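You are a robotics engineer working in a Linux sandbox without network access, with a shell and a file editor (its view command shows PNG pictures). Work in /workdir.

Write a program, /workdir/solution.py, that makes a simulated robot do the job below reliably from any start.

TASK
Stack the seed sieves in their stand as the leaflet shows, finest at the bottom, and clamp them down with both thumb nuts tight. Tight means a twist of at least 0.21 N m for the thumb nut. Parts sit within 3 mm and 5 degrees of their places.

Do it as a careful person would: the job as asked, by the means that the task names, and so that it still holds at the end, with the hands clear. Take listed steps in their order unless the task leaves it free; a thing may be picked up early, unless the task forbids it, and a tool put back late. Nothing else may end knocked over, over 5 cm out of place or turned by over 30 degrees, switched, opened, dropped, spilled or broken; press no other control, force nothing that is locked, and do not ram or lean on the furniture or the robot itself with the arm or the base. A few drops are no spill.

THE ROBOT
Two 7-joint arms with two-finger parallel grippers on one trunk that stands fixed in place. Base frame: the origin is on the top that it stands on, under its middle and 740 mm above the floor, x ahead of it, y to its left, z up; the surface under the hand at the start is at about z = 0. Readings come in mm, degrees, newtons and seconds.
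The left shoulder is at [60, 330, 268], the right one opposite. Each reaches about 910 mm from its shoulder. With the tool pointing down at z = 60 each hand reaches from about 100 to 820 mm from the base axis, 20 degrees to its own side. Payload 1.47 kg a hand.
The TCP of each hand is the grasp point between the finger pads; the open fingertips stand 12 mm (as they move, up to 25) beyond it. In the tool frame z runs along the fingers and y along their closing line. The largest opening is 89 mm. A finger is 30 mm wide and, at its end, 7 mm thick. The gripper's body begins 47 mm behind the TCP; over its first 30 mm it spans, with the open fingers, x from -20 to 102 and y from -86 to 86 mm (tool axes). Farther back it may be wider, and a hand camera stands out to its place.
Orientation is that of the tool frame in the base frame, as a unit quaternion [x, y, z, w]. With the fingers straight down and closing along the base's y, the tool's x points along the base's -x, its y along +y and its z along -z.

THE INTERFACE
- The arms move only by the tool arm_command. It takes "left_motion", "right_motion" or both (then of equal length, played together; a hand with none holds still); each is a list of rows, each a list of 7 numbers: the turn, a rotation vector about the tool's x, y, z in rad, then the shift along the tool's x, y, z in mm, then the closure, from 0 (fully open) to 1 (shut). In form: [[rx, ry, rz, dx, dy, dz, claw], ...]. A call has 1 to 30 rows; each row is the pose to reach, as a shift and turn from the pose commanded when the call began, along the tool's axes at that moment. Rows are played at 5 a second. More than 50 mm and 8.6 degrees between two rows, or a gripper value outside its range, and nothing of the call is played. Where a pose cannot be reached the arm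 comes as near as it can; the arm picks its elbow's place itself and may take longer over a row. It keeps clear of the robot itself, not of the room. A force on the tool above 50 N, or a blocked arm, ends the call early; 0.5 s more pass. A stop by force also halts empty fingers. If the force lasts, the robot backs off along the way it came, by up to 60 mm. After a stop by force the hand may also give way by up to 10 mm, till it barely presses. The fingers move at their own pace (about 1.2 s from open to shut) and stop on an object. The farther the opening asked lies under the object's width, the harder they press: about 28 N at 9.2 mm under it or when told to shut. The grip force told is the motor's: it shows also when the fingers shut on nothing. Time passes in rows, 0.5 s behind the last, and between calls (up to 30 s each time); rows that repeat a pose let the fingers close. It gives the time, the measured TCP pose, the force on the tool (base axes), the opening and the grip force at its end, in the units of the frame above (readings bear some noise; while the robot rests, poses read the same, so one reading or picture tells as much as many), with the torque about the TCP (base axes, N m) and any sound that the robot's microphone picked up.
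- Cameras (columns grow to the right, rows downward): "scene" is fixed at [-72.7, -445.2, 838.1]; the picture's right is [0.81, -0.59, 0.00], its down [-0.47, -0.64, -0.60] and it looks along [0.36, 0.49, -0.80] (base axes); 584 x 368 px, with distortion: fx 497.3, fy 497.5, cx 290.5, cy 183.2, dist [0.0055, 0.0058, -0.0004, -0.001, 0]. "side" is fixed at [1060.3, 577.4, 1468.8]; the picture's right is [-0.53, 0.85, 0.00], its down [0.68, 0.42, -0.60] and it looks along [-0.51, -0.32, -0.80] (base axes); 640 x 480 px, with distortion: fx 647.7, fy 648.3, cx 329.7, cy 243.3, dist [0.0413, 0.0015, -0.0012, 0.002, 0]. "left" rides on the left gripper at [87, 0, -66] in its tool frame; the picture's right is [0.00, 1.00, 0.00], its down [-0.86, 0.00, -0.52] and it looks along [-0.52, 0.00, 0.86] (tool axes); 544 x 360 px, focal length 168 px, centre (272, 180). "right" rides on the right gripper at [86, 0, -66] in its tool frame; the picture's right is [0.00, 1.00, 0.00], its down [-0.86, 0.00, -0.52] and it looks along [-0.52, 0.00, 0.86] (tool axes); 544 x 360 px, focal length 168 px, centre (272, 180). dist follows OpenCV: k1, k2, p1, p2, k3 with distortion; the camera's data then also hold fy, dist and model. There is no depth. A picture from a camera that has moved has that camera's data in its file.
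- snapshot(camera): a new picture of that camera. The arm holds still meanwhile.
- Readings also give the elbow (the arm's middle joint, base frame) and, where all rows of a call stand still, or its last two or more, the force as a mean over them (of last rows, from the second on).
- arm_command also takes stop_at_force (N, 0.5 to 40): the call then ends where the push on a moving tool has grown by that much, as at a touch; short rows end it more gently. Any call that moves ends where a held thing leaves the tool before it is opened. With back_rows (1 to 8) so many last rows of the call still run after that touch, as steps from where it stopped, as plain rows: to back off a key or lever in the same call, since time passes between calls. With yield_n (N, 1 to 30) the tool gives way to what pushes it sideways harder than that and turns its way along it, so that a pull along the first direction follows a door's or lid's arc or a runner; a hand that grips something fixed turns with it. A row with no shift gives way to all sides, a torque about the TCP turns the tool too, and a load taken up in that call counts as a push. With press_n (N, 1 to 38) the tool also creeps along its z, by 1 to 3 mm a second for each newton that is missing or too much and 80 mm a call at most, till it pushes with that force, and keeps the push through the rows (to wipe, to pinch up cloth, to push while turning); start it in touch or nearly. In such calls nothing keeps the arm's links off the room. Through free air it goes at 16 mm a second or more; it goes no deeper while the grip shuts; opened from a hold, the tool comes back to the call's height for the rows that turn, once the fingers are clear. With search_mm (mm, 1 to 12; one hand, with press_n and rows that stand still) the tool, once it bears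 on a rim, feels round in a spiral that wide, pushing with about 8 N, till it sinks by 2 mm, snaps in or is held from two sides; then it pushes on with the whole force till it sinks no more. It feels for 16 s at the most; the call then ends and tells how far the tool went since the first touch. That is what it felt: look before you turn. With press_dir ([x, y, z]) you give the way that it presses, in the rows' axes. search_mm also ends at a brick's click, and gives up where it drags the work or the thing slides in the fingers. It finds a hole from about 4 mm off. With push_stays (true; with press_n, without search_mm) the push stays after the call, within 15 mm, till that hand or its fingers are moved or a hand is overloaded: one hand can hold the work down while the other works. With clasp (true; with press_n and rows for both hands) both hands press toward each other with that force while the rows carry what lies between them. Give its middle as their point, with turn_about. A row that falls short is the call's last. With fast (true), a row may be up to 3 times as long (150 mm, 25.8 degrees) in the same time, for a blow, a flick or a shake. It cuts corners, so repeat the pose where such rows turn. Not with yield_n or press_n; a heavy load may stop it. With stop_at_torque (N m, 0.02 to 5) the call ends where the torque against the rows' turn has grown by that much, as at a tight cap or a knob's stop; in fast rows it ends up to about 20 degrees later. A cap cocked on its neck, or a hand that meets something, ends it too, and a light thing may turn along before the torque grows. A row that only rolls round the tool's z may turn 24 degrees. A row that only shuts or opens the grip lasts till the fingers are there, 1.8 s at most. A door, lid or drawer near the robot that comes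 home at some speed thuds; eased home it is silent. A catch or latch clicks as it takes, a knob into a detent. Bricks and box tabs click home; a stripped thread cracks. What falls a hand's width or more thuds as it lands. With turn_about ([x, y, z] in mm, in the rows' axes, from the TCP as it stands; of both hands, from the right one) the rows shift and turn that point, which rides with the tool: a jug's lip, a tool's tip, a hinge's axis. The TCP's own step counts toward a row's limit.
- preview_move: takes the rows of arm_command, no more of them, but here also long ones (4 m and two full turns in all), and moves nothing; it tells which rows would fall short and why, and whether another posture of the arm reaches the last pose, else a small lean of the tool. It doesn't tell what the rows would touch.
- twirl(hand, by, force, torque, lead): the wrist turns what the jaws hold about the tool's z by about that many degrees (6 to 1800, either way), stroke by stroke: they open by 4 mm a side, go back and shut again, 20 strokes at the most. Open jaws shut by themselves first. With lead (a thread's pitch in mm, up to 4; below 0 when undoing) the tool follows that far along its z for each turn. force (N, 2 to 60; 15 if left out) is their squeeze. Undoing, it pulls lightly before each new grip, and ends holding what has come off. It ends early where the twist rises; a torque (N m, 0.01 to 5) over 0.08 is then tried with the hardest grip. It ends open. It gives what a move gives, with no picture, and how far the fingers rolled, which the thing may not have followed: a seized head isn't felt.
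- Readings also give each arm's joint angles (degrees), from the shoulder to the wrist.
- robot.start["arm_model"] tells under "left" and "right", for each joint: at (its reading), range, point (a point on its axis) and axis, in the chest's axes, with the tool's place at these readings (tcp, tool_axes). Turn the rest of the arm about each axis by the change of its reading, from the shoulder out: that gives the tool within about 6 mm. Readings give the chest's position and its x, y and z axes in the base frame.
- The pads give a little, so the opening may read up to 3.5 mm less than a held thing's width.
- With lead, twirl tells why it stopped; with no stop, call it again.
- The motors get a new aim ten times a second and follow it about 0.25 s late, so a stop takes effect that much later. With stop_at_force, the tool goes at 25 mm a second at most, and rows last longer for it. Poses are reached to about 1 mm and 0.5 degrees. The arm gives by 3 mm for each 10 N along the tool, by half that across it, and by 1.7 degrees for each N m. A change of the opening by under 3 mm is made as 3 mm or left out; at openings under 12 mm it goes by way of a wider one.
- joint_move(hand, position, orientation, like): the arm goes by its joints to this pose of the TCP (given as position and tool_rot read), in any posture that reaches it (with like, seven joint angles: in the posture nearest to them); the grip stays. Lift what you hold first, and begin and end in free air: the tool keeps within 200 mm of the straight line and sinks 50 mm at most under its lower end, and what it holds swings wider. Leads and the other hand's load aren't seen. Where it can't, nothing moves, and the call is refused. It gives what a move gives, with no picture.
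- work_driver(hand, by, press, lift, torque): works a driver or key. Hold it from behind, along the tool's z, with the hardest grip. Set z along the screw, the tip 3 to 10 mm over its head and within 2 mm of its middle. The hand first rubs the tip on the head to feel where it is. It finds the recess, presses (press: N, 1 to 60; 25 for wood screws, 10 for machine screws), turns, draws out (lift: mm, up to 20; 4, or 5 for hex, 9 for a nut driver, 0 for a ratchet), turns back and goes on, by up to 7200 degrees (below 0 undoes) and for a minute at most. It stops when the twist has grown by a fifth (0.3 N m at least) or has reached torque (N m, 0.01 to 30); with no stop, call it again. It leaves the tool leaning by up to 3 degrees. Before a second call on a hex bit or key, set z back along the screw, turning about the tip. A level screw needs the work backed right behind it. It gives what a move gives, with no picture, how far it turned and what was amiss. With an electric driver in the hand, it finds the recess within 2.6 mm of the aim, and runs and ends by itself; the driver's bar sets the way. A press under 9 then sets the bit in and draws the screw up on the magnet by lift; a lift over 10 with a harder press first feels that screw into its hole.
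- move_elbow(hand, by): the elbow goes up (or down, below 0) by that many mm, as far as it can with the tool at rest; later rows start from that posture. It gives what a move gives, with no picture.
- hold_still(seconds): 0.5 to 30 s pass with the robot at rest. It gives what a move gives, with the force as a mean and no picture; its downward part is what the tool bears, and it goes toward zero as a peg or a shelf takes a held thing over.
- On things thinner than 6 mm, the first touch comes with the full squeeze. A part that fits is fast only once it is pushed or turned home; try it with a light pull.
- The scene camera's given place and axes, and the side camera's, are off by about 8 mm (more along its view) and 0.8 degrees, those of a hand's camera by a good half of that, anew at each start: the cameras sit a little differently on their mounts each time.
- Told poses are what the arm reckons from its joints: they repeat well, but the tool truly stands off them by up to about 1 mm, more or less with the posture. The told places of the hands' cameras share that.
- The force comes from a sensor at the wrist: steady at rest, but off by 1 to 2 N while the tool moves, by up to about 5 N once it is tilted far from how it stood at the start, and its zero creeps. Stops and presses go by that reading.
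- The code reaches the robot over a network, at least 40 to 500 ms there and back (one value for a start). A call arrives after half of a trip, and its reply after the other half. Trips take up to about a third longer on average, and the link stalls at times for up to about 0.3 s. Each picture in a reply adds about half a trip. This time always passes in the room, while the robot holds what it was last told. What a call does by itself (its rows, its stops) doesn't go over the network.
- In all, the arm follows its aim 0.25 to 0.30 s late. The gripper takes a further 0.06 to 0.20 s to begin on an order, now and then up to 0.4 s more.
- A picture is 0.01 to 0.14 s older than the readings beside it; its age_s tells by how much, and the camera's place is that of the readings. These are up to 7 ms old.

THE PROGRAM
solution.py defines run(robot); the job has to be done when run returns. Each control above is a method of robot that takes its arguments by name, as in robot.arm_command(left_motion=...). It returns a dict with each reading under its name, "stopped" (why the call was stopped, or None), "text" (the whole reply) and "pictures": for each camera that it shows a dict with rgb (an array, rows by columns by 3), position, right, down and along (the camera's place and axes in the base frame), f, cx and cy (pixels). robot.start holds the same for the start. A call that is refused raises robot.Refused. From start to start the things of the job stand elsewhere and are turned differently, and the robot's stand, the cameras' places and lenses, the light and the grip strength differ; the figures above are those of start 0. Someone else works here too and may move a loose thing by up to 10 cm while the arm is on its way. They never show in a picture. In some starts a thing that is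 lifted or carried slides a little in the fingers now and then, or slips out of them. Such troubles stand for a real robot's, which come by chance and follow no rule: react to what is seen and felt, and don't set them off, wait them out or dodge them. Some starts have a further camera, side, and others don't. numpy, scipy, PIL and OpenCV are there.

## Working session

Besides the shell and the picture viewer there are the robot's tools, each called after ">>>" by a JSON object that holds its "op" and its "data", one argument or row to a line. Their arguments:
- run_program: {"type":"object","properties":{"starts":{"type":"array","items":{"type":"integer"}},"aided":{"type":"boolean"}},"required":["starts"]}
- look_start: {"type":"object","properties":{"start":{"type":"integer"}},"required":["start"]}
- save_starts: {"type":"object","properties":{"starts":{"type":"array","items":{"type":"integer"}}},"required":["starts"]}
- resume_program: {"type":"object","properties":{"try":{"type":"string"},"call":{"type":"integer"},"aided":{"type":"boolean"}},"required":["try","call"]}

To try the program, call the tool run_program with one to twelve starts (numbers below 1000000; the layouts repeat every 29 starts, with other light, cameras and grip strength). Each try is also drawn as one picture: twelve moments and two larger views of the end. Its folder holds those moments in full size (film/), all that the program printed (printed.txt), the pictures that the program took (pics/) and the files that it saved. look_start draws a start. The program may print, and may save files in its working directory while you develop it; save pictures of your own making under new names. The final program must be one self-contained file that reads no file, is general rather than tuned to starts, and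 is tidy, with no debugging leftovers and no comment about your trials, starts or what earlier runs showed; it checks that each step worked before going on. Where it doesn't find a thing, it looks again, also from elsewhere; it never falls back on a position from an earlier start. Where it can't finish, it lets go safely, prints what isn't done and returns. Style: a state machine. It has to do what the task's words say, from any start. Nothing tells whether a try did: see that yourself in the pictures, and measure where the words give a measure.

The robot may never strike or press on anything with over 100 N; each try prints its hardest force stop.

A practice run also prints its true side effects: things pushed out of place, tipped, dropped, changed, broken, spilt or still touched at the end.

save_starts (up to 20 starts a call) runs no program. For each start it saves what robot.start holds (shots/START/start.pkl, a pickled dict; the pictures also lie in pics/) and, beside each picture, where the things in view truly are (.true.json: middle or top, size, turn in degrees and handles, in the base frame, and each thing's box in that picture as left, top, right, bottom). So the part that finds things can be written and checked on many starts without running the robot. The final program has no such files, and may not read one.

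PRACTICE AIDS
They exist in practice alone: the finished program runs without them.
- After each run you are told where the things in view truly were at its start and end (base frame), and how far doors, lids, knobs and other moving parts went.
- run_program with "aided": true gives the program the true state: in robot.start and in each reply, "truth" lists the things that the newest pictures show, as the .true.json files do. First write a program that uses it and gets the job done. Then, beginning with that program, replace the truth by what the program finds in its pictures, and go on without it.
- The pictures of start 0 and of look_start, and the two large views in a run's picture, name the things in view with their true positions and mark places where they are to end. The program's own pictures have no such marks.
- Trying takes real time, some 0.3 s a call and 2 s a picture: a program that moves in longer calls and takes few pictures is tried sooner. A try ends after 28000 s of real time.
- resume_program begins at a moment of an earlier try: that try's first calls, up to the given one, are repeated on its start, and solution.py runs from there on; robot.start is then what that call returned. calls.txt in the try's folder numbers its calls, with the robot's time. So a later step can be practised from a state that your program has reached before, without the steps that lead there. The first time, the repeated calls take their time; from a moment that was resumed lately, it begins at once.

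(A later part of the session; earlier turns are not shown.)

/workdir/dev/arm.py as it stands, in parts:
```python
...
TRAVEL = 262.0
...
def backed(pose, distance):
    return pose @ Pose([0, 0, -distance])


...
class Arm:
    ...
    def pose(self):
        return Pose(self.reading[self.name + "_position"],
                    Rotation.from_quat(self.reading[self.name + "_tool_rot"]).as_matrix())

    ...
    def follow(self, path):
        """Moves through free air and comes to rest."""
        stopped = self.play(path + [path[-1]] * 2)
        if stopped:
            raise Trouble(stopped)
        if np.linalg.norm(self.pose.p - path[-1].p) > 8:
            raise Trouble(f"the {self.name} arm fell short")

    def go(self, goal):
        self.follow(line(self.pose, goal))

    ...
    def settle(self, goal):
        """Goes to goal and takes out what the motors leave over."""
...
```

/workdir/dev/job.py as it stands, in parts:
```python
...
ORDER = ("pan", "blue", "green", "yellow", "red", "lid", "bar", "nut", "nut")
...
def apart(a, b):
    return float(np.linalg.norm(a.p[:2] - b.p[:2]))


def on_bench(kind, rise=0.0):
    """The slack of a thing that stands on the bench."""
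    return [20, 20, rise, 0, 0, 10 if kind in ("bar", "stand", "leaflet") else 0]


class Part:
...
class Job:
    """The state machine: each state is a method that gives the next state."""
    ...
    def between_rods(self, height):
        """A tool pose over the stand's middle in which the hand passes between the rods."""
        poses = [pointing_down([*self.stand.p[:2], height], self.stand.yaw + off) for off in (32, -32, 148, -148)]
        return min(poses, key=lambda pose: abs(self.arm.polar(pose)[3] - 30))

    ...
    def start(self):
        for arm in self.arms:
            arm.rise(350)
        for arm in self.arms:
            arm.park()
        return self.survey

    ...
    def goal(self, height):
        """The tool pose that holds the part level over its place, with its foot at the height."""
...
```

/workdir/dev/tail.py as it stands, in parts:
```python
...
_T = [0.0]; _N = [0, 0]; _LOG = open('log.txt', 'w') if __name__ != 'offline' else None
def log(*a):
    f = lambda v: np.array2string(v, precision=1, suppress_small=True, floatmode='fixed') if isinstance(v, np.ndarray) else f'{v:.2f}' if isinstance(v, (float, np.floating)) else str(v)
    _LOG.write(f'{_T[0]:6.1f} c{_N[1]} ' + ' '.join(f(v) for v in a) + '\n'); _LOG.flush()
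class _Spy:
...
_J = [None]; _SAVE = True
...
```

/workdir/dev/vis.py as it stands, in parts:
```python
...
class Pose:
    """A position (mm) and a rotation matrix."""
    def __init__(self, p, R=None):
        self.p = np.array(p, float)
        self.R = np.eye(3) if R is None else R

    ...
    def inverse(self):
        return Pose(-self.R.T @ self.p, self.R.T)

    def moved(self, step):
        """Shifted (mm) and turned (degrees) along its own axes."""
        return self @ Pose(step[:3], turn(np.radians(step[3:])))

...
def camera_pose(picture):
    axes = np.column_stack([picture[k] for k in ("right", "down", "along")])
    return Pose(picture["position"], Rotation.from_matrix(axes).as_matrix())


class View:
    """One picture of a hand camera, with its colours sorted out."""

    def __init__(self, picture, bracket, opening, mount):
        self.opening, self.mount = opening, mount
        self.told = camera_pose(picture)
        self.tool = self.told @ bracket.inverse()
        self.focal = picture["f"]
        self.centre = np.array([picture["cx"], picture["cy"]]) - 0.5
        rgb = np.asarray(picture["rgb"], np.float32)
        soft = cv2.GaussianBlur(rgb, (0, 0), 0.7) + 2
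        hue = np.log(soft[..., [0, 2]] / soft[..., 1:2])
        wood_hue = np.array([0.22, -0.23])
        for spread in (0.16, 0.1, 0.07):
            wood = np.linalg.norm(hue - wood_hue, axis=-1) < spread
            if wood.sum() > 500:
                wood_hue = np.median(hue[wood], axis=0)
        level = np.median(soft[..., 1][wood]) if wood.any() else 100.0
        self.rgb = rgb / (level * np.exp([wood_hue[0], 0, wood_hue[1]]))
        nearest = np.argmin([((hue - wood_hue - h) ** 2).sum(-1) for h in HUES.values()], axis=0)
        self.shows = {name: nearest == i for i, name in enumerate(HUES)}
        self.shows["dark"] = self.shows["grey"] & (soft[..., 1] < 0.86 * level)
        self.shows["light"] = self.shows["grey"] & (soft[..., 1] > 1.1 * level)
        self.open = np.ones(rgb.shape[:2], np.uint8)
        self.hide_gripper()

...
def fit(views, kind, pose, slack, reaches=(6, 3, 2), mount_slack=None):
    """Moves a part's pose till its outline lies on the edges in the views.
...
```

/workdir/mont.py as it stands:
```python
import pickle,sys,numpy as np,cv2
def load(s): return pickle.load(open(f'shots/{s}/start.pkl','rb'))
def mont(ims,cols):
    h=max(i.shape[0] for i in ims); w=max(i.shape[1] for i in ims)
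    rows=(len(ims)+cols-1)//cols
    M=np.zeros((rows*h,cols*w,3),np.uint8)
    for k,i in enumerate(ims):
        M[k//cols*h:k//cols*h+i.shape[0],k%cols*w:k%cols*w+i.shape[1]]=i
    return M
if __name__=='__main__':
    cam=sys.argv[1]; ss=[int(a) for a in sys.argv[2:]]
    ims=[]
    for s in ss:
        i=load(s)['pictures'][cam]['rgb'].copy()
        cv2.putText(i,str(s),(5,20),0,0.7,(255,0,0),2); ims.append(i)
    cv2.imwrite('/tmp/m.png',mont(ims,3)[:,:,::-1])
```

```bash
cd /workdir; cat dev/arm.py; cat dev/job.py; cat dev/tail.py
```

```text
# ---------------------------------------------------------------- the arms

TRAVEL = 262.0
PARK = (30, 330, 380, 0)
PARK_JOINTS = [-30, -35, 0, 125, 0, 88, 0]


class Trouble(Exception):
    """A step did not go as planned."""


def wrap(degrees, period=360):
    return (degrees + period / 2) % period - period / 2


def pointing_down(point, yaw, lean=0.0):
    """A tool pose with the camera toward yaw; lean swings the fingers toward the camera's side."""
    return Pose(point, spin(yaw) @ np.diag([1.0, -1.0, -1.0]) @ turn([0, np.radians(lean), 0]))


def backed(pose, distance):
    return pose @ Pose([0, 0, -distance])


def shifted(pose, shift):
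    return Pose(pose.p + shift, pose.R)


def line(a, b, step=40.0):
    """The poses along the straight way from a to b."""
    rotation = Rotation.from_matrix(a.R.T @ b.R).as_rotvec()
    n = int(max(np.linalg.norm(b.p - a.p) / step, np.degrees(np.linalg.norm(rotation)) / 7.5)) + 1
    return [Pose(a.p + (b.p - a.p) * k / n, a.R @ turn(rotation * k / n)) for k in range(1, n + 1)]


class Arm:
    """One arm with its gripper and camera.

    Places are also given around the arm's base as (bearing, radius, height, twist[, lean]): the bearing
    grows toward the arm's own side, and at no twist the camera points away from the base.
    """

    def __init__(self, robot, name):
        self.robot, self.name = robot, name
        self.side = 1 if name == "left" else -1
        self.base = np.array([60.0, 330.0 * self.side])
        self.reading = robot.start
        self.bracket = self.pose.inverse() @ camera_pose(robot.start["pictures"][name])
        self.mount = np.zeros(6)
        self.claw = 0.0
        self.parked = False

    @property
    def pose(self):
        return Pose(self.reading[self.name + "_position"],
                    Rotation.from_quat(self.reading[self.name + "_tool_rot"]).as_matrix())

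    @property
    def opening(self):
        return self.reading[self.name + "_opening"]

    def at(self, bearing, radius, height, twist, lean=0.0):
        a = np.radians(self.side * bearing)
        point = [*(self.base + radius * np.array([np.cos(a), np.sin(a)])), height]
        return pointing_down(point, self.side * (bearing - twist), lean)

    def polar(self, pose):
        x, y = pose.p[:2] - self.base
        bearing = self.side * np.degrees(np.arctan2(y, x))
        return np.array([bearing, np.hypot(x, y), pose.p[2], wrap(bearing - self.side * pose.yaw),
                         np.degrees(np.arcsin(pose.R[2, 0]))])

    def sweep(self, goal, rows=None):
        """The way to goal around the arm's base, on which the wrist stays within its range."""
        a, b = self.polar(self.pose), self.polar(goal)
        bearing, radius, height, twist, lean = b - a
        length = np.linalg.norm([np.radians(bearing) * max(a[1], b[1]), radius, height])
        n = rows or int(max(length / 40, np.hypot(bearing - twist, lean) / 7.5)) + 1
        return [self.at(*(a + (b - a) * k / n)) for k in range(1, n)] + [goal]

    def rows(self, path):
        steps = [self.pose.inverse() @ pose for pose in path]
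        return {self.name + "_motion": [[*Rotation.from_matrix(s.R).as_rotvec().tolist(), *s.p.tolist(), self.claw]
                                        for s in steps]}

    def reaches(self, path):
        return "every row is in reach" in self.robot.preview_move(**self.rows(path))["text"]

    def call(self, control, **arguments):
        """Runs a control and gives why it stopped, if it did."""
        self.parked = False
        self.reading = getattr(self.robot, control)(**arguments)
        return self.reading["stopped"]

    def play(self, path, **options):
        for k in range(0, len(path), 24):
            stopped = self.call("arm_command", **self.rows(path[k:k + 24]), **options)
            if stopped:
                return stopped
        return None

    def follow(self, path):
        """Moves through free air and comes to rest."""
        stopped = self.play(path + [path[-1]] * 2)
        if stopped:
            raise Trouble(stopped)
        if np.linalg.norm(self.pose.p - path[-1].p) > 8:
            raise Trouble(f"the {self.name} arm fell short")

    def go(self, goal):
        self.follow(line(self.pose, goal))

    def travel(self, goal):
        self.follow(self.sweep(goal))

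    def settle(self, goal):
        """Goes to goal and takes out what the motors leave over."""
        self.go(goal)
        for _ in range(4):
            miss = self.pose.inverse() @ goal
            if np.hypot(*miss.p[:2]) < 0.3 and abs(miss.yaw) < 0.15:
                break
            self.follow([goal])

    def feel(self, goal, force, step):
        """Goes toward goal till it touches something, and tells whether it did."""
        stopped = self.play(line(self.pose, goal, step), stop_at_force=force)
        if stopped and "as much as was asked" not in stopped:
            raise Trouble(stopped)
        return bool(stopped)

    def jaws(self, opening):
        self.claw = float(np.clip(1 - opening / 89, 0, 1))
        self.play([self.pose] * 3)

    def rise(self, height=TRAVEL):
        """Draws the tool back along its fingers, up to the height."""
        pose = self.pose
        if pose.p[2] < height - 3:
            self.go(backed(pose, (height - pose.p[2]) / -pose.R[2, 2]))

    def park(self):
        """Brings the empty hand out of the other's way, in a posture that leaves the wrist room."""
        if self.parked:
            return
        self.rise()
        self.claw = 0.0
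        self.go(shifted(self.pose, [0, 0, max(0, 340 - self.pose.p[2])]))
        goal = self.at(*PARK)
        stopped = self.call("joint_move", hand=self.name, position=goal.p.tolist(),
                            orientation=Rotation.from_matrix(goal.R).as_quat().tolist(), like=PARK_JOINTS)
        if stopped:
            raise Trouble(stopped)
        self.parked = True

    def look(self):
        picture = self.robot.snapshot(camera=self.name)["pictures"][self.name]
        return View(picture, self.bracket, self.opening, self.mount)


# ---------------------------------------------------------------- keeping the hand clear of things

# Half length, half width, corner radius and height of each loose part.
BODIES = {kind: (0, 0, 39, 36) for kind in SIEVES + ("pan", "lid")}
BODIES.update(bar=(72, 16, 0, 14), nut=(0, 0, 19, 32))


def block(xs, ys, zs):
    spread = [np.linspace(a, b, int(abs(b - a) / 7) + 2) for a, b in (xs, ys)]
    return np.stack(np.meshgrid(*spread, zs), axis=-1).reshape(-1, 3)


def hand_points(opening):
    """Points on the lower faces of the hand, in the tool frame."""
    half, tip = opening / 2, fingertip(opening)
    jaw = stacked(block((-15, 15), (half, half + 7), [tip]), block((-15, 15), (half + 7, half + 15), [tip - 30]),
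                  block((-17, 17), (half, half + 28), [tip - 45]), block((-17, 17), (45, half * 0.8 + 51), [-47]))
    return stacked(jaw, jaw * [1, -1, 1], block((-26, 26), (-52, 52), [-47]), block((-38, 38), (-52, 52), [-62]),
                   block((-58, -38), (-15, 15), [-85]), block((38, 72), (-4, 4), [-62]),
                   block((72, 106), (-13, 13), [-60]), circle(50, -160), circle(25, -160))


def clearance(points, obstacles):
    """The least gap between the points and upright bodies, given as (pose, body)."""
    least = np.inf
    for pose, (a, b, radius, top) in obstacles:
        q = pose.inverse()(points)
        beside = np.hypot(np.maximum(np.abs(q[:, 0]) - a, 0), np.maximum(np.abs(q[:, 1]) - b, 0)) - radius
        least = min(least, np.maximum(beside, q[:, 2] - top).min())
    return least


# ---------------------------------------------------------------- the job

ORDER = ("pan", "blue", "green", "yellow", "red", "lid", "bar", "nut", "nut")
SEAT = dict(pan=16, blue=46, green=76, yellow=106, red=136, lid=166, bar=176, nut=190)
ROD_SPAN, ROD_TOP = 57.0, 200.0
TIGHT = 0.3
# Width between the pads, opening on the way there, TCP over the part's foot, pads' middle over it.
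GRIPS = {kind: (78, 89, 28, 24) for kind in SIEVES + ("pan",)}
GRIPS.update(lid=(18, 44, 37, 24), bar=(32, 54, 27, 9), nut=(31, 54, 30, 14))
LEAST_SCORE = dict(pan=0.8, lid=0.72, bar=0.8, nut=0.82, stand=0.8, leaflet=0.75)
SURVEY = [(0, 340, 350, 140), (-40, 220, 350, 130)]


def apart(a, b):
    return float(np.linalg.norm(a.p[:2] - b.p[:2]))


def on_bench(kind, rise=0.0):
    """The slack of a thing that stands on the bench."""
    return [20, 20, rise, 0, 0, 10 if kind in ("bar", "stand", "leaflet") else 0]


class Part:
    def __init__(self, kind, pose):
        self.kind, self.pose = kind, pose


class Job:
    """The state machine: each state is a method that gives the next state."""

    def __init__(self, robot):
        self.robot = robot
        self.arms = [Arm(robot, "left"), Arm(robot, "right")]
        self.stand = self.leaflet = None
        self.loose = []
        self.done = 0
        self.free_rods = [1, -1]
        self.arm = self.part = self.grasp = self.grip = None
        self.tries = 0

    @property
    def kind(self):
        return ORDER[self.done]

    def run(self):
        state = self.start
        while state:
            log(state.__name__)  # DEBUG
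            state = state()

    # ------------------------------------------------------------ what is known of the bench

    def obstacles(self, but=None):
        things = [(part.pose, BODIES[part.kind]) for part in self.loose if part is not but]
        things += [(self.stand @ Pose([side * ROD_SPAN, 0, 0]), (0, 0, 5, ROD_TOP + 15)) for side in (1, -1)]
        things += [(self.stand, (85, 60, 0, 22)), (self.stand, (0, 0, 40, SEAT[self.kind] + 11))]
        if self.leaflet:
            things += [(self.leaflet @ Pose([(193 + 16.5 * k) / 2, 0, 0]), ((193 - 16.5 * k) / 2, 210, 0, 26.5 * (k + 1)))
                       for k in range(10)]
        return things

    def find(self, views, kind, avoid=()):
        """The best place in the views that shows such a thing, away from the poses to avoid."""
        for score, pose in candidates(views, kind):
            if score < LEAST_SCORE.get(kind, 0.58):
                break
            if all(apart(pose, other) > 30 for other in avoid):
                nearest = sorted(views, key=lambda view: apart(view.camera(), pose) / view.camera().p[2])
                nearest = [view for view in nearest if view.sample(view.open, view.project(pose.p[None]))[0]][:4]
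                pose, agreed = fit(nearest, kind, pose, on_bench(kind), (8, 5, 3, 2)) if nearest else (pose, 0)
                log("  found", kind, pose.p, pose.yaw, score, agreed)  # DEBUG
                if agreed > 0.35:
                    return pose
        return None

    def find_missing(self, views):
        for kind in sorted(ORDER[self.done:], key=lambda name: name == "pan"):
            if sum(part.kind == kind for part in self.loose) < ORDER[self.done:].count(kind):
                pose = self.find(views, kind, [part.pose for part in self.loose] + [self.stand])
                if pose:
                    self.loose.append(Part(kind, pose))

    def use(self, arm):
        for other in self.arms:
            if other is not arm:
                other.park()
        self.arm = arm

    def between_rods(self, height):
        """A tool pose over the stand's middle in which the hand passes between the rods."""
        poses = [pointing_down([*self.stand.p[:2], height], self.stand.yaw + off) for off in (32, -32, 148, -148)]
        return min(poses, key=lambda pose: abs(self.arm.polar(pose)[3] - 30))

    # ------------------------------------------------------------ states

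    def start(self):
        for arm in self.arms:
            arm.rise(350)
        for arm in self.arms:
            arm.park()
        return self.survey

    def survey(self):
        self.views = []
        for arm in self.arms:
            self.use(arm)
            for station in SURVEY:
                arm.travel(arm.at(*station))
                self.views.append(arm.look())
        self.stand = self.find(self.views, "stand")
        return self.calibrate

    def calibrate(self):
        """Finds how each camera truly sits on its hand, from views of the stand's plate all round."""
        for arm in reversed(self.arms):
            self.use(arm)
            views = []
            bearing, radius = arm.polar(self.stand)[:2]
            for twist in (130, 45, -40, -125):
                arm.travel(arm.at(bearing, radius, 280, twist))
                views.append(arm.look())
            slack = [5, 5, 5, 0.5, 0.5, 0.5]
            self.stand, agreed = fit(views, "stand", self.stand, on_bench("stand"), (10, 6, 3, 2), slack)
            arm.travel(self.between_rods(TRAVEL))
            arm.settle(self.between_rods(TRAVEL))
            arm.go(self.between_rods(105))
            views.append(arm.look())
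            arm.rise()
            self.stand, agreed = fit(views, "stand", self.stand, on_bench("stand"), (4, 2, 2), slack)
            log("  mount", arm.mount, self.stand.p, self.stand.yaw, agreed)  # DEBUG
            self.views += views[:-1]
        self.leaflet = self.find(self.views, "leaflet")
        self.find_missing(self.views)
        return self.choose

    def grasps(self, part):
        """The grasps that keep the hand clear, best first, as (arm, tool pose)."""
        width, opening, height, middle = GRIPS[part.kind]
        hand, obstacles = hand_points(opening), self.obstacles(but=part)
        yaws = part.pose.yaw + (np.array([0, 180]) if part.kind == "bar" else np.arange(0, 360, 10))
        floor = height - fingertip(width)
        for leans in ([0], [-15, 15], [-22, 22], [-30, 30]):
            options = []
            for yaw in yaws:
                for lean in leans:
                    pose = backed(pointing_down(part.pose([0, 0, middle]), yaw, lean), height - middle)
                    lowest = pose([[x, 0, fingertip(width)] for x in (-15, 15)])[:, 2].min()
                    pose = shifted(pose, [0, 0, max(0, min(floor, 12) - lowest)])
                    gap = clearance(stacked(*[backed(pose, d)(hand) for d in ((0, 40, 80, 130, 190) if lean else (0,))]), obstacles)
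                    for arm in self.arms:
                        _, radius, _, twist, _ = arm.polar(pose)
                        if gap > 3 and abs(twist) < 140 and 90 < radius < 680 and (lean or radius > 170):
                            options.append((4 * max(0, 20 - gap) + 0.1 * abs(twist - 30) + 0.15 * radius, arm, pose))
            for _, arm, pose in sorted(options, key=lambda option: option[0]):
                yield arm, pose

    def choose(self):
        for arm in self.arms:
            arm.park()
        if self.done == len(ORDER):
            return None
        self.part = next(part for part in self.loose if part.kind == self.kind)
        for arm, pose in self.grasps(self.part):
            above = backed(pose, (TRAVEL - pose.p[2]) / -pose.R[2, 2])
            if arm.reaches(arm.sweep(above, 8) + line(above, backed(pose, -3), 60)):
                self.arm, self.grasp = arm, pose
                log("  grasp", self.kind, arm.name, arm.polar(pose))  # DEBUG
                return self.approach
        raise Trouble("no grasp")

    def approach(self):
        arm, part = self.arm, self.part
        arm.claw = 1 - GRIPS[part.kind][1] / 89
        plan = part.pose.inverse() @ self.grasp
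        planned = part.pose
        arm.travel(backed(self.grasp, (TRAVEL - self.grasp.p[2]) / -self.grasp.R[2, 2]))
        views = []
        for back in (60, 0, None):
            views.append(arm.look())
            pose, agreed = fit(views[-1:], part.kind, part.pose, on_bench(part.kind))
            log("  seen", pose.p, pose.yaw, agreed)  # DEBUG
            if agreed < 0.5 or apart(pose, planned) > 10 or (len(views) > 1 and apart(pose, part.pose) > 3):
                return self.look_again
            part.pose = fit(views, part.kind, pose, on_bench(part.kind, 1.5), (2, 2))[0]
            log("  joint", part.pose.p, part.pose.yaw)  # DEBUG
            self.grasp = Pose([*part.pose.p[:2], 0], part.pose.R) @ plan
            if back:
                arm.go(backed(self.grasp, back))
            elif back == 0:
                arm.settle(backed(self.grasp, 55))
                if arm.feel(self.grasp, 6, 5):
                    return self.look_again
        return self.take

    def look_again(self):
        self.arm.rise()
        self.loose.remove(self.part)
        self.find_missing([self.arm.look()])
        return self.choose

    def take(self):
        arm, part = self.arm, self.part
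        arm.jaws(0)
        if abs(arm.opening - GRIPS[part.kind][0]) > 4:
            raise Trouble("bad grip")
        view = arm.look()
        grip = view.tool.inverse() @ part.pose
        grip.p[1] = 0
        self.grip = self.first_grip = grip
        self.first_seen = self.fit_held(view, grip)[0]
        log("  grip", grip.p, self.first_seen.p, self.first_seen.tilt, arm.opening)  # DEBUG
        self.loose.remove(part)
        arm.rise()
        self.held(arm.look())
        return self.move_aside if self.grasp.tilt > 1 else self.carry

    def fit_held(self, view, grip):
        kind = self.part.kind
        slack = [5, 1, 5, 0, 3, 2] if kind == "bar" else [3, 3, 3, 0, 0, 0] if kind == "nut" else [5, 5, 5, 2, 2, 0]
        pose, agreed = fit([view], kind, view.tool @ grip, slack, (5, 3, 2))
        return view.tool.inverse() @ pose, agreed

    def held(self, view):
        seen, agreed = self.fit_held(view, self.grip)
        slide = self.first_seen.inverse() @ seen
        log("  held", seen.p - self.first_seen.p, slide.tilt, slide.yaw, agreed, self.arm.opening)  # DEBUG
        if self.part.kind in ("pan", "nut"):
            return
        self.grip = seen

    def free_spot(self):
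        obstacles = self.obstacles()
        best = None
        for bearing in range(-60, 21, 8):
            for radius in range(250, 451, 25):
                pose = self.arm.at(bearing, radius, 0, 0)
                if abs(pose.p[1]) < 440 and pose.p[0] > 180:
                    gap = min(clearance(pose.p[None], obstacles), 130) - 0.05 * apart(pose, self.part.pose)
                    if best is None or gap > best[0]:
                        best = gap, bearing, radius
        return best[1:]

    def move_aside(self):
        arm, part = self.arm, self.part
        _, _, height, twist, lean = arm.polar(self.grasp)
        goal = arm.at(*self.free_spot(), height, twist, lean)
        arm.travel(shifted(goal, [0, 0, TRAVEL - height]))
        arm.go(shifted(goal, [0, 0, 25]))
        arm.feel(shifted(goal, [0, 0, -6]), 3, 2)
        pose = arm.pose @ self.grip
        part.pose = Pose([*pose.p[:2], 0], spin(pose.yaw))
        self.loose.append(part)
        arm.jaws(GRIPS[part.kind][1])
        arm.go(backed(arm.pose, 50))
        arm.go(shifted(arm.pose, [0, 0, TRAVEL - arm.pose.p[2]]))
        return self.choose

    def see_stand(self, view):
        if self.done:
            view.hide(self.stand(stacked(circle(41, 16), circle(41, min(SEAT[self.kind] + 10, 176)))))
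        if self.kind == "nut":
            view.hide(self.stand(stacked(rectangle(73, 17, 176), rectangle(73, 17, 213))))
        if self.grip:
            view.hide((view.tool @ self.grip)(stacked(*[cloud for cloud, _ in OUTLINES[self.kind]], circle(BODIES[self.kind][2], 0))))
        pose, agreed = fit([view], "stand", self.stand, [3, 3, 0, 0, 0, 1], (4, 2, 2))
        log("  stand", pose.p, pose.yaw, agreed)  # DEBUG
        if agreed > 0.5:
            self.stand = pose

    def goal(self, height):
        """The tool pose that holds the part level over its place, with its foot at the height."""
        kind, arm = self.kind, self.arm
        place = self.stand([self.rod * ROD_SPAN if kind == "nut" else 0, 0, height])
        if kind == "bar":
            poses = [Pose(place, spin(self.stand.yaw + off)) @ self.grip.inverse() for off in (0, 180)]
            return min(poses, key=lambda pose: abs(arm.polar(pose)[3]))
        if kind == "nut":
            poses = [pointing_down(place, self.stand.yaw + off) for off in (90, 270)]
            tool = min(poses, key=lambda pose: arm.side * arm.polar(pose)[3])
            tool = min(poses, key=lambda pose: abs(arm.polar(pose)[3]))
        else:
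            tool = self.between_rods(0)
        return Pose(place - tool.R @ self.grip.p, tool.R)

    def carry(self):
        arm = self.arm
        if self.kind == "nut":
            self.rod = min(self.free_rods, key=lambda side: np.linalg.norm(self.stand([side * ROD_SPAN, 0, 0])[:2] - arm.base))
        arm.travel(self.goal(232))
        view = arm.look()
        self.held(view)
        self.see_stand(view)
        return self.seat

    def seat(self):
        arm, kind = self.arm, self.kind
        touch = ROD_TOP if kind in ("bar", "nut") else SEAT[kind] + 6
        arm.settle(self.goal(232))
        arm.go(self.goal(touch + 10))
        view = arm.look()
        self.held(view)
        self.see_stand(view)
        arm.settle(self.goal(touch + 4))
        touched = arm.feel(self.goal(SEAT[kind] - 4), 3, 1 if kind == "nut" else 2)
        foot = (arm.pose @ self.grip).p
        log("  seat", kind, touched, self.stand.inverse()(foot), arm.reading[arm.name + "_ft_force"])  # DEBUG
        if kind == "nut":
            if foot[2] > ROD_TOP - 1.2:
                raise Trouble("nut missed")
            return self.tighten
        if foot[2] > SEAT[kind] + 2.5:
            raise Trouble("missed")
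        return self.release

    def tighten(self):
        arm = self.arm
        for _ in range(4):
            stopped = arm.call("twirl", hand=arm.name, by=1080, lead=1.25, torque=TIGHT)
            log("  twirl", stopped, arm.pose.p)  # DEBUG
            if stopped:
                break
        self.free_rods.remove(self.rod)
        return self.release

    def release(self):
        arm, kind = self.arm, self.kind
        arm.jaws(GRIPS[kind][1])
        self.grip = None
        place = self.stand @ Pose([self.rod * ROD_SPAN if kind == "nut" else 0, 0, SEAT[kind]])
        arm.go(backed(arm.pose, 45))
        view = arm.look()
        pose, agreed = fit([view], kind, place, [3, 3, 3, 2, 2, 2 * (kind == "bar")], (4, 2, 2))
        log("  check", (place.inverse() @ pose).p, pose.tilt, agreed)  # DEBUG
        self.done += 1
        return self.choose


def run(robot):
    Job(robot).run()


import pickle as _pk, traceback as _tb
_T = [0.0]; _N = [0, 0]; _LOG = open('log.txt', 'w') if __name__ != 'offline' else None
def log(*a):
    f = lambda v: np.array2string(v, precision=1, suppress_small=True, floatmode='fixed') if isinstance(v, np.ndarray) else f'{v:.2f}' if isinstance(v, (float, np.floating)) else str(v)
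    _LOG.write(f'{_T[0]:6.1f} c{_N[1]} ' + ' '.join(f(v) for v in a) + '\n'); _LOG.flush()
class _Spy:
    def __init__(s, robot):
        s.r = robot; s.start = robot.start; s.Refused = robot.Refused; s.last = robot.start
        s.br = {}
        for h in ('left', 'right'):
            if h in robot.start['pictures']:
                b = Pose(s.start[h + '_position'], Rotation.from_quat(s.start[h + '_tool_rot']).as_matrix()).inverse() @ camera_pose(s.start['pictures'][h]); s.br[h] = (b.p, b.R)
    def __getattr__(s, name):
        fn = getattr(s.r, name)
        def call(**kw):
            _N[1] += 1
            try:
                r = fn(**kw)
            except s.r.Refused as e:
                log('   !! refused', name, e); raise
            if name == 'snapshot':
                _N[0] += 1; d = dict(r); d['state'] = {k: v for k, v in s.last.items() if k not in ('pictures', 'arm_model', 'truth')}; d['bracket'] = s.br
                if _SAVE: _pk.dump(d, open(f'snap_{_N[0]:03d}_{kw["camera"]}.pkl', 'wb'))
                job = _J[0]; t = ''
                if r.get('truth') and job.done < len(ORDER) and job.part:
                    p = np.array(s.last[kw['camera'] + '_position'])
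                    c = [t for t in r['truth'] if job.kind in t['name']]
                    if c:
                        t = min(c, key=lambda t: np.linalg.norm(t['centre'] - p)); t = f"truth {t['centre']} y{t['yaw']} t{t['tilt']} " + str({k: v for k, v in t.items() if k not in ('name', 'centre', 'yaw', 'tilt', 'foot_top_z', 'size', 'box')} or '')
                log('   snap', _N[0], t)
            elif name != 'preview_move':
                s.last = r; _T[0] = r['time']
                ex = [l for l in r['text'].split('\n') if not l.startswith(('left_', 'right_', 'time', 'chest', 'stops so far', 'left joints allow', 'right joints allow')) and 'by as much as was asked' not in l]
                if ex: log('   !', name, ' | '.join(ex)[:400])
            return r
        return call
_J = [None]; _SAVE = True
def run(robot):
    _J[0] = Job(_Spy(robot))
    try:
        _J[0].run(); print('END', _J[0].done)
    except Exception:
        log(_tb.format_exc()); print('EXC', _J[0].done, _tb.format_exc()[-150:])
```

```bash
cd /workdir; cat dev/tv.py dev/exp_tail.py; cat > /tmp/a.py <<'E'
import pickle,glob,numpy as np,sys
sys.path.insert(0,'dev')
from vis import *
for h in ('left','right'):
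    rows=[]
    for f in sorted(glob.glob(f'runs/014_start4/snap_*_{h}.pkl')):
        d=pickle.load(open(f,'rb')); s=d['state']
        T=Pose(s[h+'_position'],Rotation.from_quat(s[h+'_tool_rot']).as_matrix())
        b=T.inverse()@camera_pose(d['pictures'][h])
        rows.append((b.p,b.R))
    R0=Rotation.from_matrix([r[1] for r in rows]).mean().as_matrix()
    e=np.degrees([Rotation.from_matrix(r[1]@R0.T).as_rotvec() for r in rows])
    print(h,len(rows),'rot sd',e.std(0),'pos sd',np.std([r[0] for r in rows],0))
print([k for k in d]); print(s['left_tool_rot'],s['left_position'])
for t in d['truth']: print(t)
E
python3 /tmp/a.py
```

```text
import sys,glob,pickle,time; sys.path[:0]=['/workdir','/workdir/dev']
import numpy as np, cv2
from vis import *
from mont import mont
np.set_printoptions(precision=2,suppress=True,linewidth=170)
KIND={'pan':'pan','blue':'blue','green':'green','yellow':'yellow','red':'red','lid':'lid','bar':'bar','nut':'nut','stand':'stand','leaflet':'leaflet'}
def kindof(t): return [k for k in KIND if k in t['name']][0]
def tpose(t): return Pose([*t['centre'][:2],t['foot_top_z'][0]],spin(t['yaw']))
def loadview(f,mounts):
    r=pickle.load(open(f,'rb')); h=list(r['pictures'])[0]; st=r['state']
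    v=View(r['pictures'][h],r.get('bracket') and Pose(*r['bracket'][h]) or Pose(st[h+'_position'],Rotation.from_quat(st[h+'_tool_rot']).as_matrix()).inverse()@camera_pose(r['pictures'][h]),st[h+'_opening'],mounts[h])
    v.raw=r['pictures'][h]['rgb']; v.truth=r.get('truth'); v.hand=h; v.name=f.split('/')[-1][5:-4]
    return v
def draw(v,items,sc=2,mask=True,reach=2):
    im=v.raw.copy()
    if mask: im[v.open==0]=im[v.open==0]*0.6+np.array([90,0,90])
    im=cv2.resize(im,None,fx=sc,fy=sc,interpolation=cv2.INTER_CUBIC)
    for kind,pose in items:
        P,N,G,_=v.edges(kind,pose,reach); p=v.project(pose(P)); q=p+N*(G-(p*N).sum(1))[:,None]
        for a,b in zip(p,q):
            cv2.circle(im,tuple(((a+.5)*sc-.5).round().astype(int)),0,(255,0,255),-1); cv2.circle(im,tuple(((b+.5)*sc-.5).round().astype(int)),0,(0,255,255),-1)
    cv2.putText(im,v.name,(5,16),0,0.5,(255,0,0),1)
    return im
def show(ims,cols): cv2.imwrite('/tmp/m.png',mont(ims,cols)[:,:,::-1])

def run(robot):
    arms=[Arm(robot,'left'),Arm(robot,'right')]
    for a in arms: a.rise(350)
    for a in arms: a.park()
    f=lambda v:' '.join(f'{x:5.2f}' for x in v)
    rng=np.random.default_rng(0); out=open('log.txt','w')
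    for a in arms:
      for mode,w in enumerate(([0,0,0,0,0,0],[4,4,-4,0,0,1.5],[6,3,-8,1.2,1.2,2],[0,0,-20,0,0,2])):
        E=[]
        for k in range(6):
            G=pointing_down([320+rng.uniform(-50,50),rng.uniform(-100,100),300],-a.side*90)
            a.travel(G); e=[]
            for it in range(4):
                a.play([G.moved(np.array(w,float))]*2+[G]*3)
                P=a.pose; e.append(np.r_[P.p-G.p,np.degrees(Rotation.from_matrix(P.R@G.R.T).as_rotvec())])
            a.play(line(a.pose,shifted(a.pose,[0,0,-4]),1),stop_at_force=3)
            P=a.pose; e.append(np.r_[P.p-G.p+[0,0,4],np.degrees(Rotation.from_matrix(P.R@G.R.T).as_rotvec())])
            E.append(e)
        E=np.array(E)
        for it in range(5): print(a.name,mode,it,'rms',f(np.sqrt((E[:,it]**2).mean(0))),file=out)
      a.park()
    out.close()
left 38 rot sd [0.06154343 0.06251311 0.03820614] pos sd [0.32449935 0.27387843 0.13138204]
right 35 rot sd [0.06427508 0.046472   0.04808912] pos sd [0.39040847 0.4837594  0.12436141]
['stopped', 'text', 'taken', 'truth', 'pictures', 'state', 'bracket']
[0.966, 0.26, 0.001, 0.001] [346.5, 493.9, 380.0]
{'name': 'catch pan', 'centre': [371.0, 100.0, 34.0], 'size': [78.0, 78.0, 36.0], 'yaw': -167.0, 'tilt': 0, 'foot_top_z': [16.0, 52.0]}
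{'name': 'blue seed sieve', 'centre': [371.0, 100.0, 64.0], 'size': [78.0, 78.0, 36.0], 'yaw': -107.0, 'tilt': 0, 'foot_top_z': [46.0, 82.0]}
{'name': 'green seed sieve', 'centre': [372.0, 100.0, 94.0], 'size': [78.0, 78.0, 36.0], 'yaw': -117.0, 'tilt': 0, 'foot_top_z': [76.0, 112.0]}
{'name': 'yellow seed sieve', 'centre': [372.0, 100.0, 124.0], 'size': [78.0, 78.0, 36.0], 'yaw': -99.0, 'tilt': 0, 'foot_top_z': [106.0, 142.0]}
{'name': 'red seed sieve', 'centre': [372.0, 101.0, 154.0], 'size': [78.0, 78.0, 36.0], 'yaw': 57.0, 'tilt': 0, 'foot_top_z': [136.0, 172.0]}
{'name': 'sieve lid', 'centre': [481.0, 382.0, 18.0], 'size': [78.0, 78.0, 35.0], 'yaw': -148.0, 'tilt': 0, 'foot_top_z': [0.0, 35.0]}
{'name': 'clamp bar', 'centre': [203.0, 119.0, 7.0], 'size': [144.0, 32.0, 14.0], 'yaw': -178.0, 'tilt': 0, 'foot_top_z': [0.0, 14.0]}
{'name': 'thumb nut', 'centre': [394.0, -155.0, 12.0], 'size': [32.0, 32.0, 23.0], 'yaw': 81.0, 'tilt': 0, 'foot_top_z': [0.0, 23.0]}
{'name': 'thumb nut', 'centre': [513.0, 288.0, 12.0], 'size': [32.0, 32.0, 23.0], 'yaw': -75.0, 'tilt': 0, 'foot_top_z': [0.0, 23.0]}
{'name': 'sieve stand', 'centre': [370.0, 100.0, 100.0], 'size': [170.0, 120.0, 200.0], 'yaw': -90.0, 'tilt': 0, 'foot_top_z': [0.0, 200.0]}
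{'name': 'seed sieve leaflet', 'centre': [674.0, 207.0, 133.0], 'size': [420.0, 193.0, 265.0], 'yaw': -83.0, 'tilt': 0, 'foot_top_z': [0.0, 265.0]}
```

```bash
cd /workdir/dev; python3 - <<'E'
import re
s=open('vis.py').read()
s=s.replace('''    def __init__(self, picture, bracket, opening, mount):
        self.opening, self.mount = opening, mount
        self.told = camera_pose(picture)
        self.tool = self.told @ bracket.inverse()
''','''    def __init__(self, picture, position, bracket, opening, mount):
        self.opening, self.mount = opening, mount
        self.tool = Pose(position, camera_pose(picture).R @ bracket.R.T)
        self.told = self.tool @ bracket
''')
open('vis.py','w').write(s)
s=open('arm.py').read()
s=s.replace("return View(picture, self.bracket, self.opening, self.mount)","return View(picture, self.pose.p, self.bracket, self.opening, self.mount)")
s=s.replace('''    def settle(self, goal):
        """Goes to goal and takes out what the motors leave over."""
        self.go(goal)
        for _ in range(4):
            miss = self.pose.inverse() @ goal
            if np.hypot(*miss.p[:2]) < 0.3 and abs(miss.yaw) < 0.15:
                break
            self.follow([goal])
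''','''    def settle(self, goal, within=0.8):
        """Goes to goal, and goes there anew from a little way back till it stands within so many mm of it."""
        self.go(goal)
        for _ in range(5):
            miss = self.pose.inverse() @ goal
            if np.hypot(*miss.p[:2]) < within and abs(miss.yaw) < 0.6 * within:
                break
            self.follow([goal.moved([0, 0, -15, 0, 0, 2])] * 2 + [goal])
''')
open('arm.py','w').write(s)
s=open('tv.py').read()
s=s.replace("v=View(r['pictures'][h],r.get","v=View(r['pictures'][h],st[h+'_position'],r.get")
open('tv.py','w').write(s)
s=open('job.py').read()
s=s.replace("if agreed < 0.5 or apart(pose, planned)","if agreed < 0.35 or apart(pose, planned)")
s=s.replace("part.pose = fit(views, part.kind, pose, on_bench(part.kind, 1.5), (2, 2))[0]","part.pose = fit(views, part.kind, pose, on_bench(part.kind), (2, 2))[0]")
s=s.replace("arm.settle(self.goal(touch + 4))",'arm.settle(self.goal(touch + 4), 0.4 if kind in ("bar", "nut") else 0.7)')
s=s.replace("        arm.settle(self.goal(232))\n","")
s=s.replace("arm.settle(self.between_rods(TRAVEL))","arm.settle(self.between_rods(TRAVEL), 1.5)")
s=s.replace("arm.settle(backed(self.grasp, 55))","arm.settle(backed(self.grasp, 45), 0.5 if part.kind == 'nut' else 1.0)")
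s=s.replace("            log(state.__name__)  # DEBUG\n","            mark(self, state)  # DEBUG\n")
s=s.replace("    def run(self):\n        state = self.start\n","    def run(self, state=None):\n        state = state or self.start\n")
open('job.py','w').write(s)
s=open('tail.py').read()
s=s[:s.index('_J = [None]')]+'''_J = [None]; _SAVE = True; _STATES = {}; _RESUME = None; _EXP = None
def _plain(o):
    if isinstance(o, Pose): return ('Pose', o.p, o.R)
    if isinstance(o, Part): return ('Part', id(o), {k: _plain(v) for k, v in o.__dict__.items()})
    if isinstance(o, Arm): return ('Arm', o.name)
    if isinstance(o, list): return [_plain(v) for v in o]
    if isinstance(o, dict): return {k: _plain(v) for k, v in o.items()}
    return o
def _rich(o, job, parts):
    if isinstance(o, tuple) and len(o) and isinstance(o[0], str):
        if o[0] == 'Pose': return Pose(o[1], o[2])
        if o[0] == 'Arm': return job.arms[o[1] == 'right']
        if o[0] == 'Part':
            if o[1] not in parts:
                parts[o[1]] = Part.__new__(Part); parts[o[1]].__dict__.update(_rich(o[2], job, parts))
            return parts[o[1]]
    if isinstance(o, list): return [_rich(v, job, parts) for v in o]
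    if isinstance(o, dict): return {k: _rich(v, job, parts) for k, v in o.items()}
    return o
def mark(job, state):
    log('==', state.__name__, ORDER[job.done] if job.done < len(ORDER) else '')
    arms = [{k: _plain(v) if k != 'reading' else {a: b for a, b in v.items() if a not in ('pictures', 'arm_model', 'truth')} for k, v in a.__dict__.items() if k != 'robot'} for a in job.arms]
    _STATES[_N[1]] = (state.__name__, {k: _plain(v) for k, v in job.__dict__.items() if k not in ('robot', 'arms', 'views')}, arms, _N[0])
    _pk.dump(_STATES, open('states.pkl', 'wb'))
def run(robot):
    spy = _Spy(robot, _RESUME is not None); state = None
    if _RESUME:
        import base64
        call, (name, d, arms, snaps) = _pk.loads(base64.b64decode(_RESUME)); _N[:] = [snaps, call]
        spy.start = dict(arms[0]['reading'], pictures={h: dict(position=[0, 0, 0], right=[1, 0, 0], down=[0, 1, 0], along=[0, 0, 1]) for h in ('left', 'right')})
        job = Job(spy)
        for a, v in zip(job.arms, arms):
            a.__dict__.update(_rich(v, job, {})); spy.br[a.name] = (a.bracket.p, a.bracket.R)
        spy.last = max((a.reading for a in job.arms), key=lambda r: r['time'])
        job.__dict__.update(_rich(d, job, {})); state = getattr(job, name)
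    else:
        job = Job(spy)
    _J[0] = job
    try:
        _EXP(job) if _EXP else job.run(state)
        print('END', job.done, int(_T[0]))
    except Exception:
        log(_tb.format_exc()); print('EXC', job.done, _tb.format_exc()[-150:])
'''
s=s.replace("def __init__(s, robot):","def __init__(s, robot, resumed):").replace("if h in robot.start['pictures']:","if not resumed:")
open('tail.py','w').write(s)
E
cat > build.sh <<'E'
#!/bin/bash
# build.sh [RUN CALL [EXPFILE]]
cd /workdir/dev && cat vis.py arm.py job.py tail.py > ../solution.py
if [ -n "$1" ]; then python3 - "$1" "$2" >> ../solution.py <<'P'
import sys,pickle,base64
s=pickle.load(open(f'../runs/{sys.argv[1]}/states.pkl','rb')); c=int(sys.argv[2])
print('_RESUME =',repr(base64.b64encode(pickle.dumps((c,s[c])))))
P
fi
if [ -n "$3" ]; then cat $3 >> ../solution.py; fi
python3 -m py_compile ../solution.py
E
./build.sh; head -5 ../runs/014_start4/calls.txt; head -8 ../runs/014_start4/log.txt
```

```text
1 1.2 s arm_command
2 2.4 s arm_command
3 3.6 s arm_command
4 7.2 s joint_move
5 8.4 s arm_command
   0.0 c0 start
  11.9 c6 survey
  18.1 c9    snap 1 
  20.6 c11    snap 2 
  31.6 c16    snap 3 
  34.1 c18    snap 4 
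  34.1 c18   found stand [370.9  94.4   0.0] -90.39 0.97 0.67
  34.1 c18 calibrate
```

>>> {"op": "run_program", "data": {
  "starts": [4],
  "aided": true
}}

```text
start 4: the program ran to its end; ended at 365 s after 256 calls; force stops 0; side effects: sieve nut1 is still touched; picture: runs/017_start4/film.png
truly, at the start (base frame, mm): catch pan middle [481.0, -235.0, 18.0], turned 176.0 degrees; blue seed sieve middle [304.0, 309.0, 18.0], turned -78.0 degrees; green seed sieve middle [418.0, -73.0, 18.0], turned -104.0 degrees; yellow seed sieve middle [417.0, 251.0, 18.0], turned -90.0 degrees; red seed sieve middle [193.0, -100.0, 18.0], turned 89.0 degrees; sieve lid middle [481.0, 382.0, 18.0], turned -148.0 degrees; clamp bar middle [203.0, 119.0, 7.0], turned -178.0 degrees; thumb nut middle [394.0, -155.0, 12.0], turned 81.0 degrees; thumb nut middle [513.0, 288.0, 12.0], turned -75.0 degrees; sieve stand middle [370.0, 100.0, 100.0], turned -90.0 degrees; seed sieve leaflet middle [674.0, 207.0, 133.0], turned -83.0 degrees
truly, at the end (base frame, mm): catch pan middle [370.0, 100.0, 34.0], turned -166.0 degrees; blue seed sieve middle [371.0, 100.0, 64.0], turned -110.0 degrees; green seed sieve middle [371.0, 100.0, 94.0], turned -116.0 degrees; yellow seed sieve middle [371.0, 100.0, 124.0], turned -98.0 degrees; red seed sieve middle [371.0, 100.0, 154.0], turned 57.0 degrees; sieve lid middle [371.0, 99.0, 183.0], turned -166.0 degrees; clamp bar middle [371.0, 100.0, 183.0], turned 90.0 degrees; thumb nut middle [394.0, -155.0, 12.0], turned 81.0 degrees; thumb nut middle [368.0, 157.0, 211.0], turned 64.0 degrees; sieve stand middle [370.0, 100.0, 100.0], turned -90.0 degrees; seed sieve leaflet middle [674.0, 207.0,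 133.0], turned -83.0 degrees
EXC 7 tion.py", line 516, in run
    state = state()
  File "solution.py", line 775, in seat
    raise Trouble("nut missed")
<run_path>.Trouble: nut missed
```

```bash
cd /workdir; grep -v "snap [0-9]* $" runs/017_start4/log.txt | grep -E "seat|check|grip|==.*(take|seat)|!" | cut -c1-150 | head -50; tail -32 runs/017_start4/log.txt | head -24| cut -c1-170
```

```text
 104.0 c57 == take pan
 105.9 c59   grip [ 0.3  0.0 28.2] [-0.5 -0.0 28.1] 0.98 77.20
 111.5 c63 == seat pan
 122.1 c70   seat pan True [-0.0 -0.2 15.6] [0.2, 0.0, -0.1]
 125.2 c73   check [-0.3 -0.2  0.8] 0.38 0.93
 152.3 c93 == take blue
 154.3 c95   grip [ 0.2  0.0 28.4] [ 0.5  0.4 28.2] 0.38 78.10
 159.5 c99 == seat blue
 165.0 c103   seat blue True [ 0.8  0.9 46.1] [0.1, 0.0, 0.1]
 168.0 c106   check [0.7 0.8 0.6] 0.37 1.00
 184.3 c117 == take green
 186.3 c119   grip [ 0.1  0.0 28.3] [ 0.0 -0.3 28.7] 0.59 77.50
 190.8 c123 == seat green
 196.0 c127   seat green True [-0.1  0.9 75.2] [-0.3, 0.0, 0.3]
 199.0 c130   check [ 0.3  0.9 -0.2] 1.06 0.98
 214.5 c141 == take yellow
 216.4 c143   grip [-0.4  0.0 28.5] [-1.0 -0.2 29.8] 1.63 77.50
 220.9 c147 == seat yellow
 226.2 c151   seat yellow True [ -0.2   0.3 105.4] [0.4, 0.0, 0.3]
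 229.2 c154   check [0.3 0.4 0.1] 0.18 0.97
 245.2 c165 == take red
 247.0 c167   grip [ 0.0  0.0 28.0] [-0.3 -0.3 28.5] 0.53 78.10
 251.8 c171 == seat red
 259.9 c177   seat red True [ -0.7   0.4 135.2] [-0.3, 0.3, -0.1]
 262.9 c180   check [-0.6  0.5 -0.4] 0.39 1.00
 278.3 c192 == take lid
 280.2 c194   grip [-0.0  0.0 37.0] [-0.8  0.3 38.2] 1.58 18.00
 285.5 c198 == seat lid
 290.5 c202   seat lid True [  0.4   0.6 165.0] [0.0, 0.1, 0.8]
 293.5 c205   check [ 0.6  0.8 -1.0] 1.06 0.94
 307.8 c216 == take bar
 309.8 c218   grip [-0.1  0.0 27.1] [-0.2  0.3 27.5] 0.37 31.90
 316.0 c222 == seat bar
 327.2 c229   seat bar True [  0.1   0.3 175.5] [0.2, -0.4, 0.2]
 330.4 c232   check [-0.0  0.2 -0.5] 0.35 0.76
 350.8 c246 == take nut
 352.7 c248   grip [ 1.8  0.0 30.4] [ 3.3 -0.1 29.6] 0.28 31.90
 360.0 c252 == seat nut
 364.5 c256   seat nut True [-57.3   1.0 199.6] [-0.4, -0.3, 0.6]
  File "solution.py", line 775, in seat
 341.5 c239   seen [511.6 288.2   0.0] 0.00 0.79
 341.5 c239   joint [511.6 288.2   0.0] 0.00
 343.7 c241    snap 75 truth [513.0, 288.0, 12.0] y-75.0 t0 
 343.7 c241   seen [512.2 288.5   0.0] 0.00 0.75
 343.7 c241   joint [512.1 288.4   0.0] 0.00
 350.8 c246    snap 76 truth [513.0, 288.0, 12.0] y-75.0 t0 
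 350.8 c246   seen [510.1 286.9   0.0] 0.00 0.44
 350.8 c246   joint [510.9 287.4   0.0] 0.00
 350.8 c246 == take nut
 352.7 c248    snap 77 truth [513.0, 288.0, 12.0] y-75.0 t0 
 352.7 c248   grip [ 1.8  0.0 30.4] [ 3.3 -0.1 29.6] 0.28 31.90
 355.0 c250    snap 78 truth [513.0, 288.0, 244.0] y-75.0 t0 
 355.0 c250   held [-1.5  0.1  0.8] 0.00 0.00 0.00 31.90
 355.0 c250 == carry nut
 360.0 c252    snap 79 truth [369.0, 156.0, 244.0] y65.0 t0 
 360.0 c252   held [-3.5 -1.1  2.3] 0.00 0.00 0.43 31.90
 360.0 c252   stand [369.7  99.9   0.0] -90.18 1.00
 360.0 c252 == seat nut
 361.3 c254    snap 80 truth [368.0, 156.0, 222.0] y65.0 t0 
 361.3 c254   held [-3.3 -1.0  2.1] 0.00 0.00 0.38 31.90
 361.3 c254   stand [368.5  99.7   0.0] -90.41 0.99
 364.5 c256   seat nut True [-57.3   1.0 199.6] [-0.4, -0.3, 0.6]
 364.5 c256 Traceback (most recent call last):
  File "solution.py", line 883, in run
```

```bash
cd /workdir; cat > /tmp/a.py <<'E'
import pickle,glob,numpy as np,cv2,sys
sys.path[:0]=['/workdir']
from mont import mont
ims=[]
for n in (75,76,77,78,79,80):
    d=pickle.load(open(glob.glob(f'runs/017_start4/snap_{n:03d}*')[0],'rb')); im=list(d['pictures'].values())[0]['rgb']
    y=150 if n>75 else 95
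    ims.append(cv2.resize(im[y-0:y+110,207:337],None,fx=4,fy=4,interpolation=cv2.INTER_CUBIC))
cv2.imwrite('/tmp/m.png',mont(ims,3)[:,:,::-1])
E
python3 /tmp/a.py
```

```text
(no output)
```

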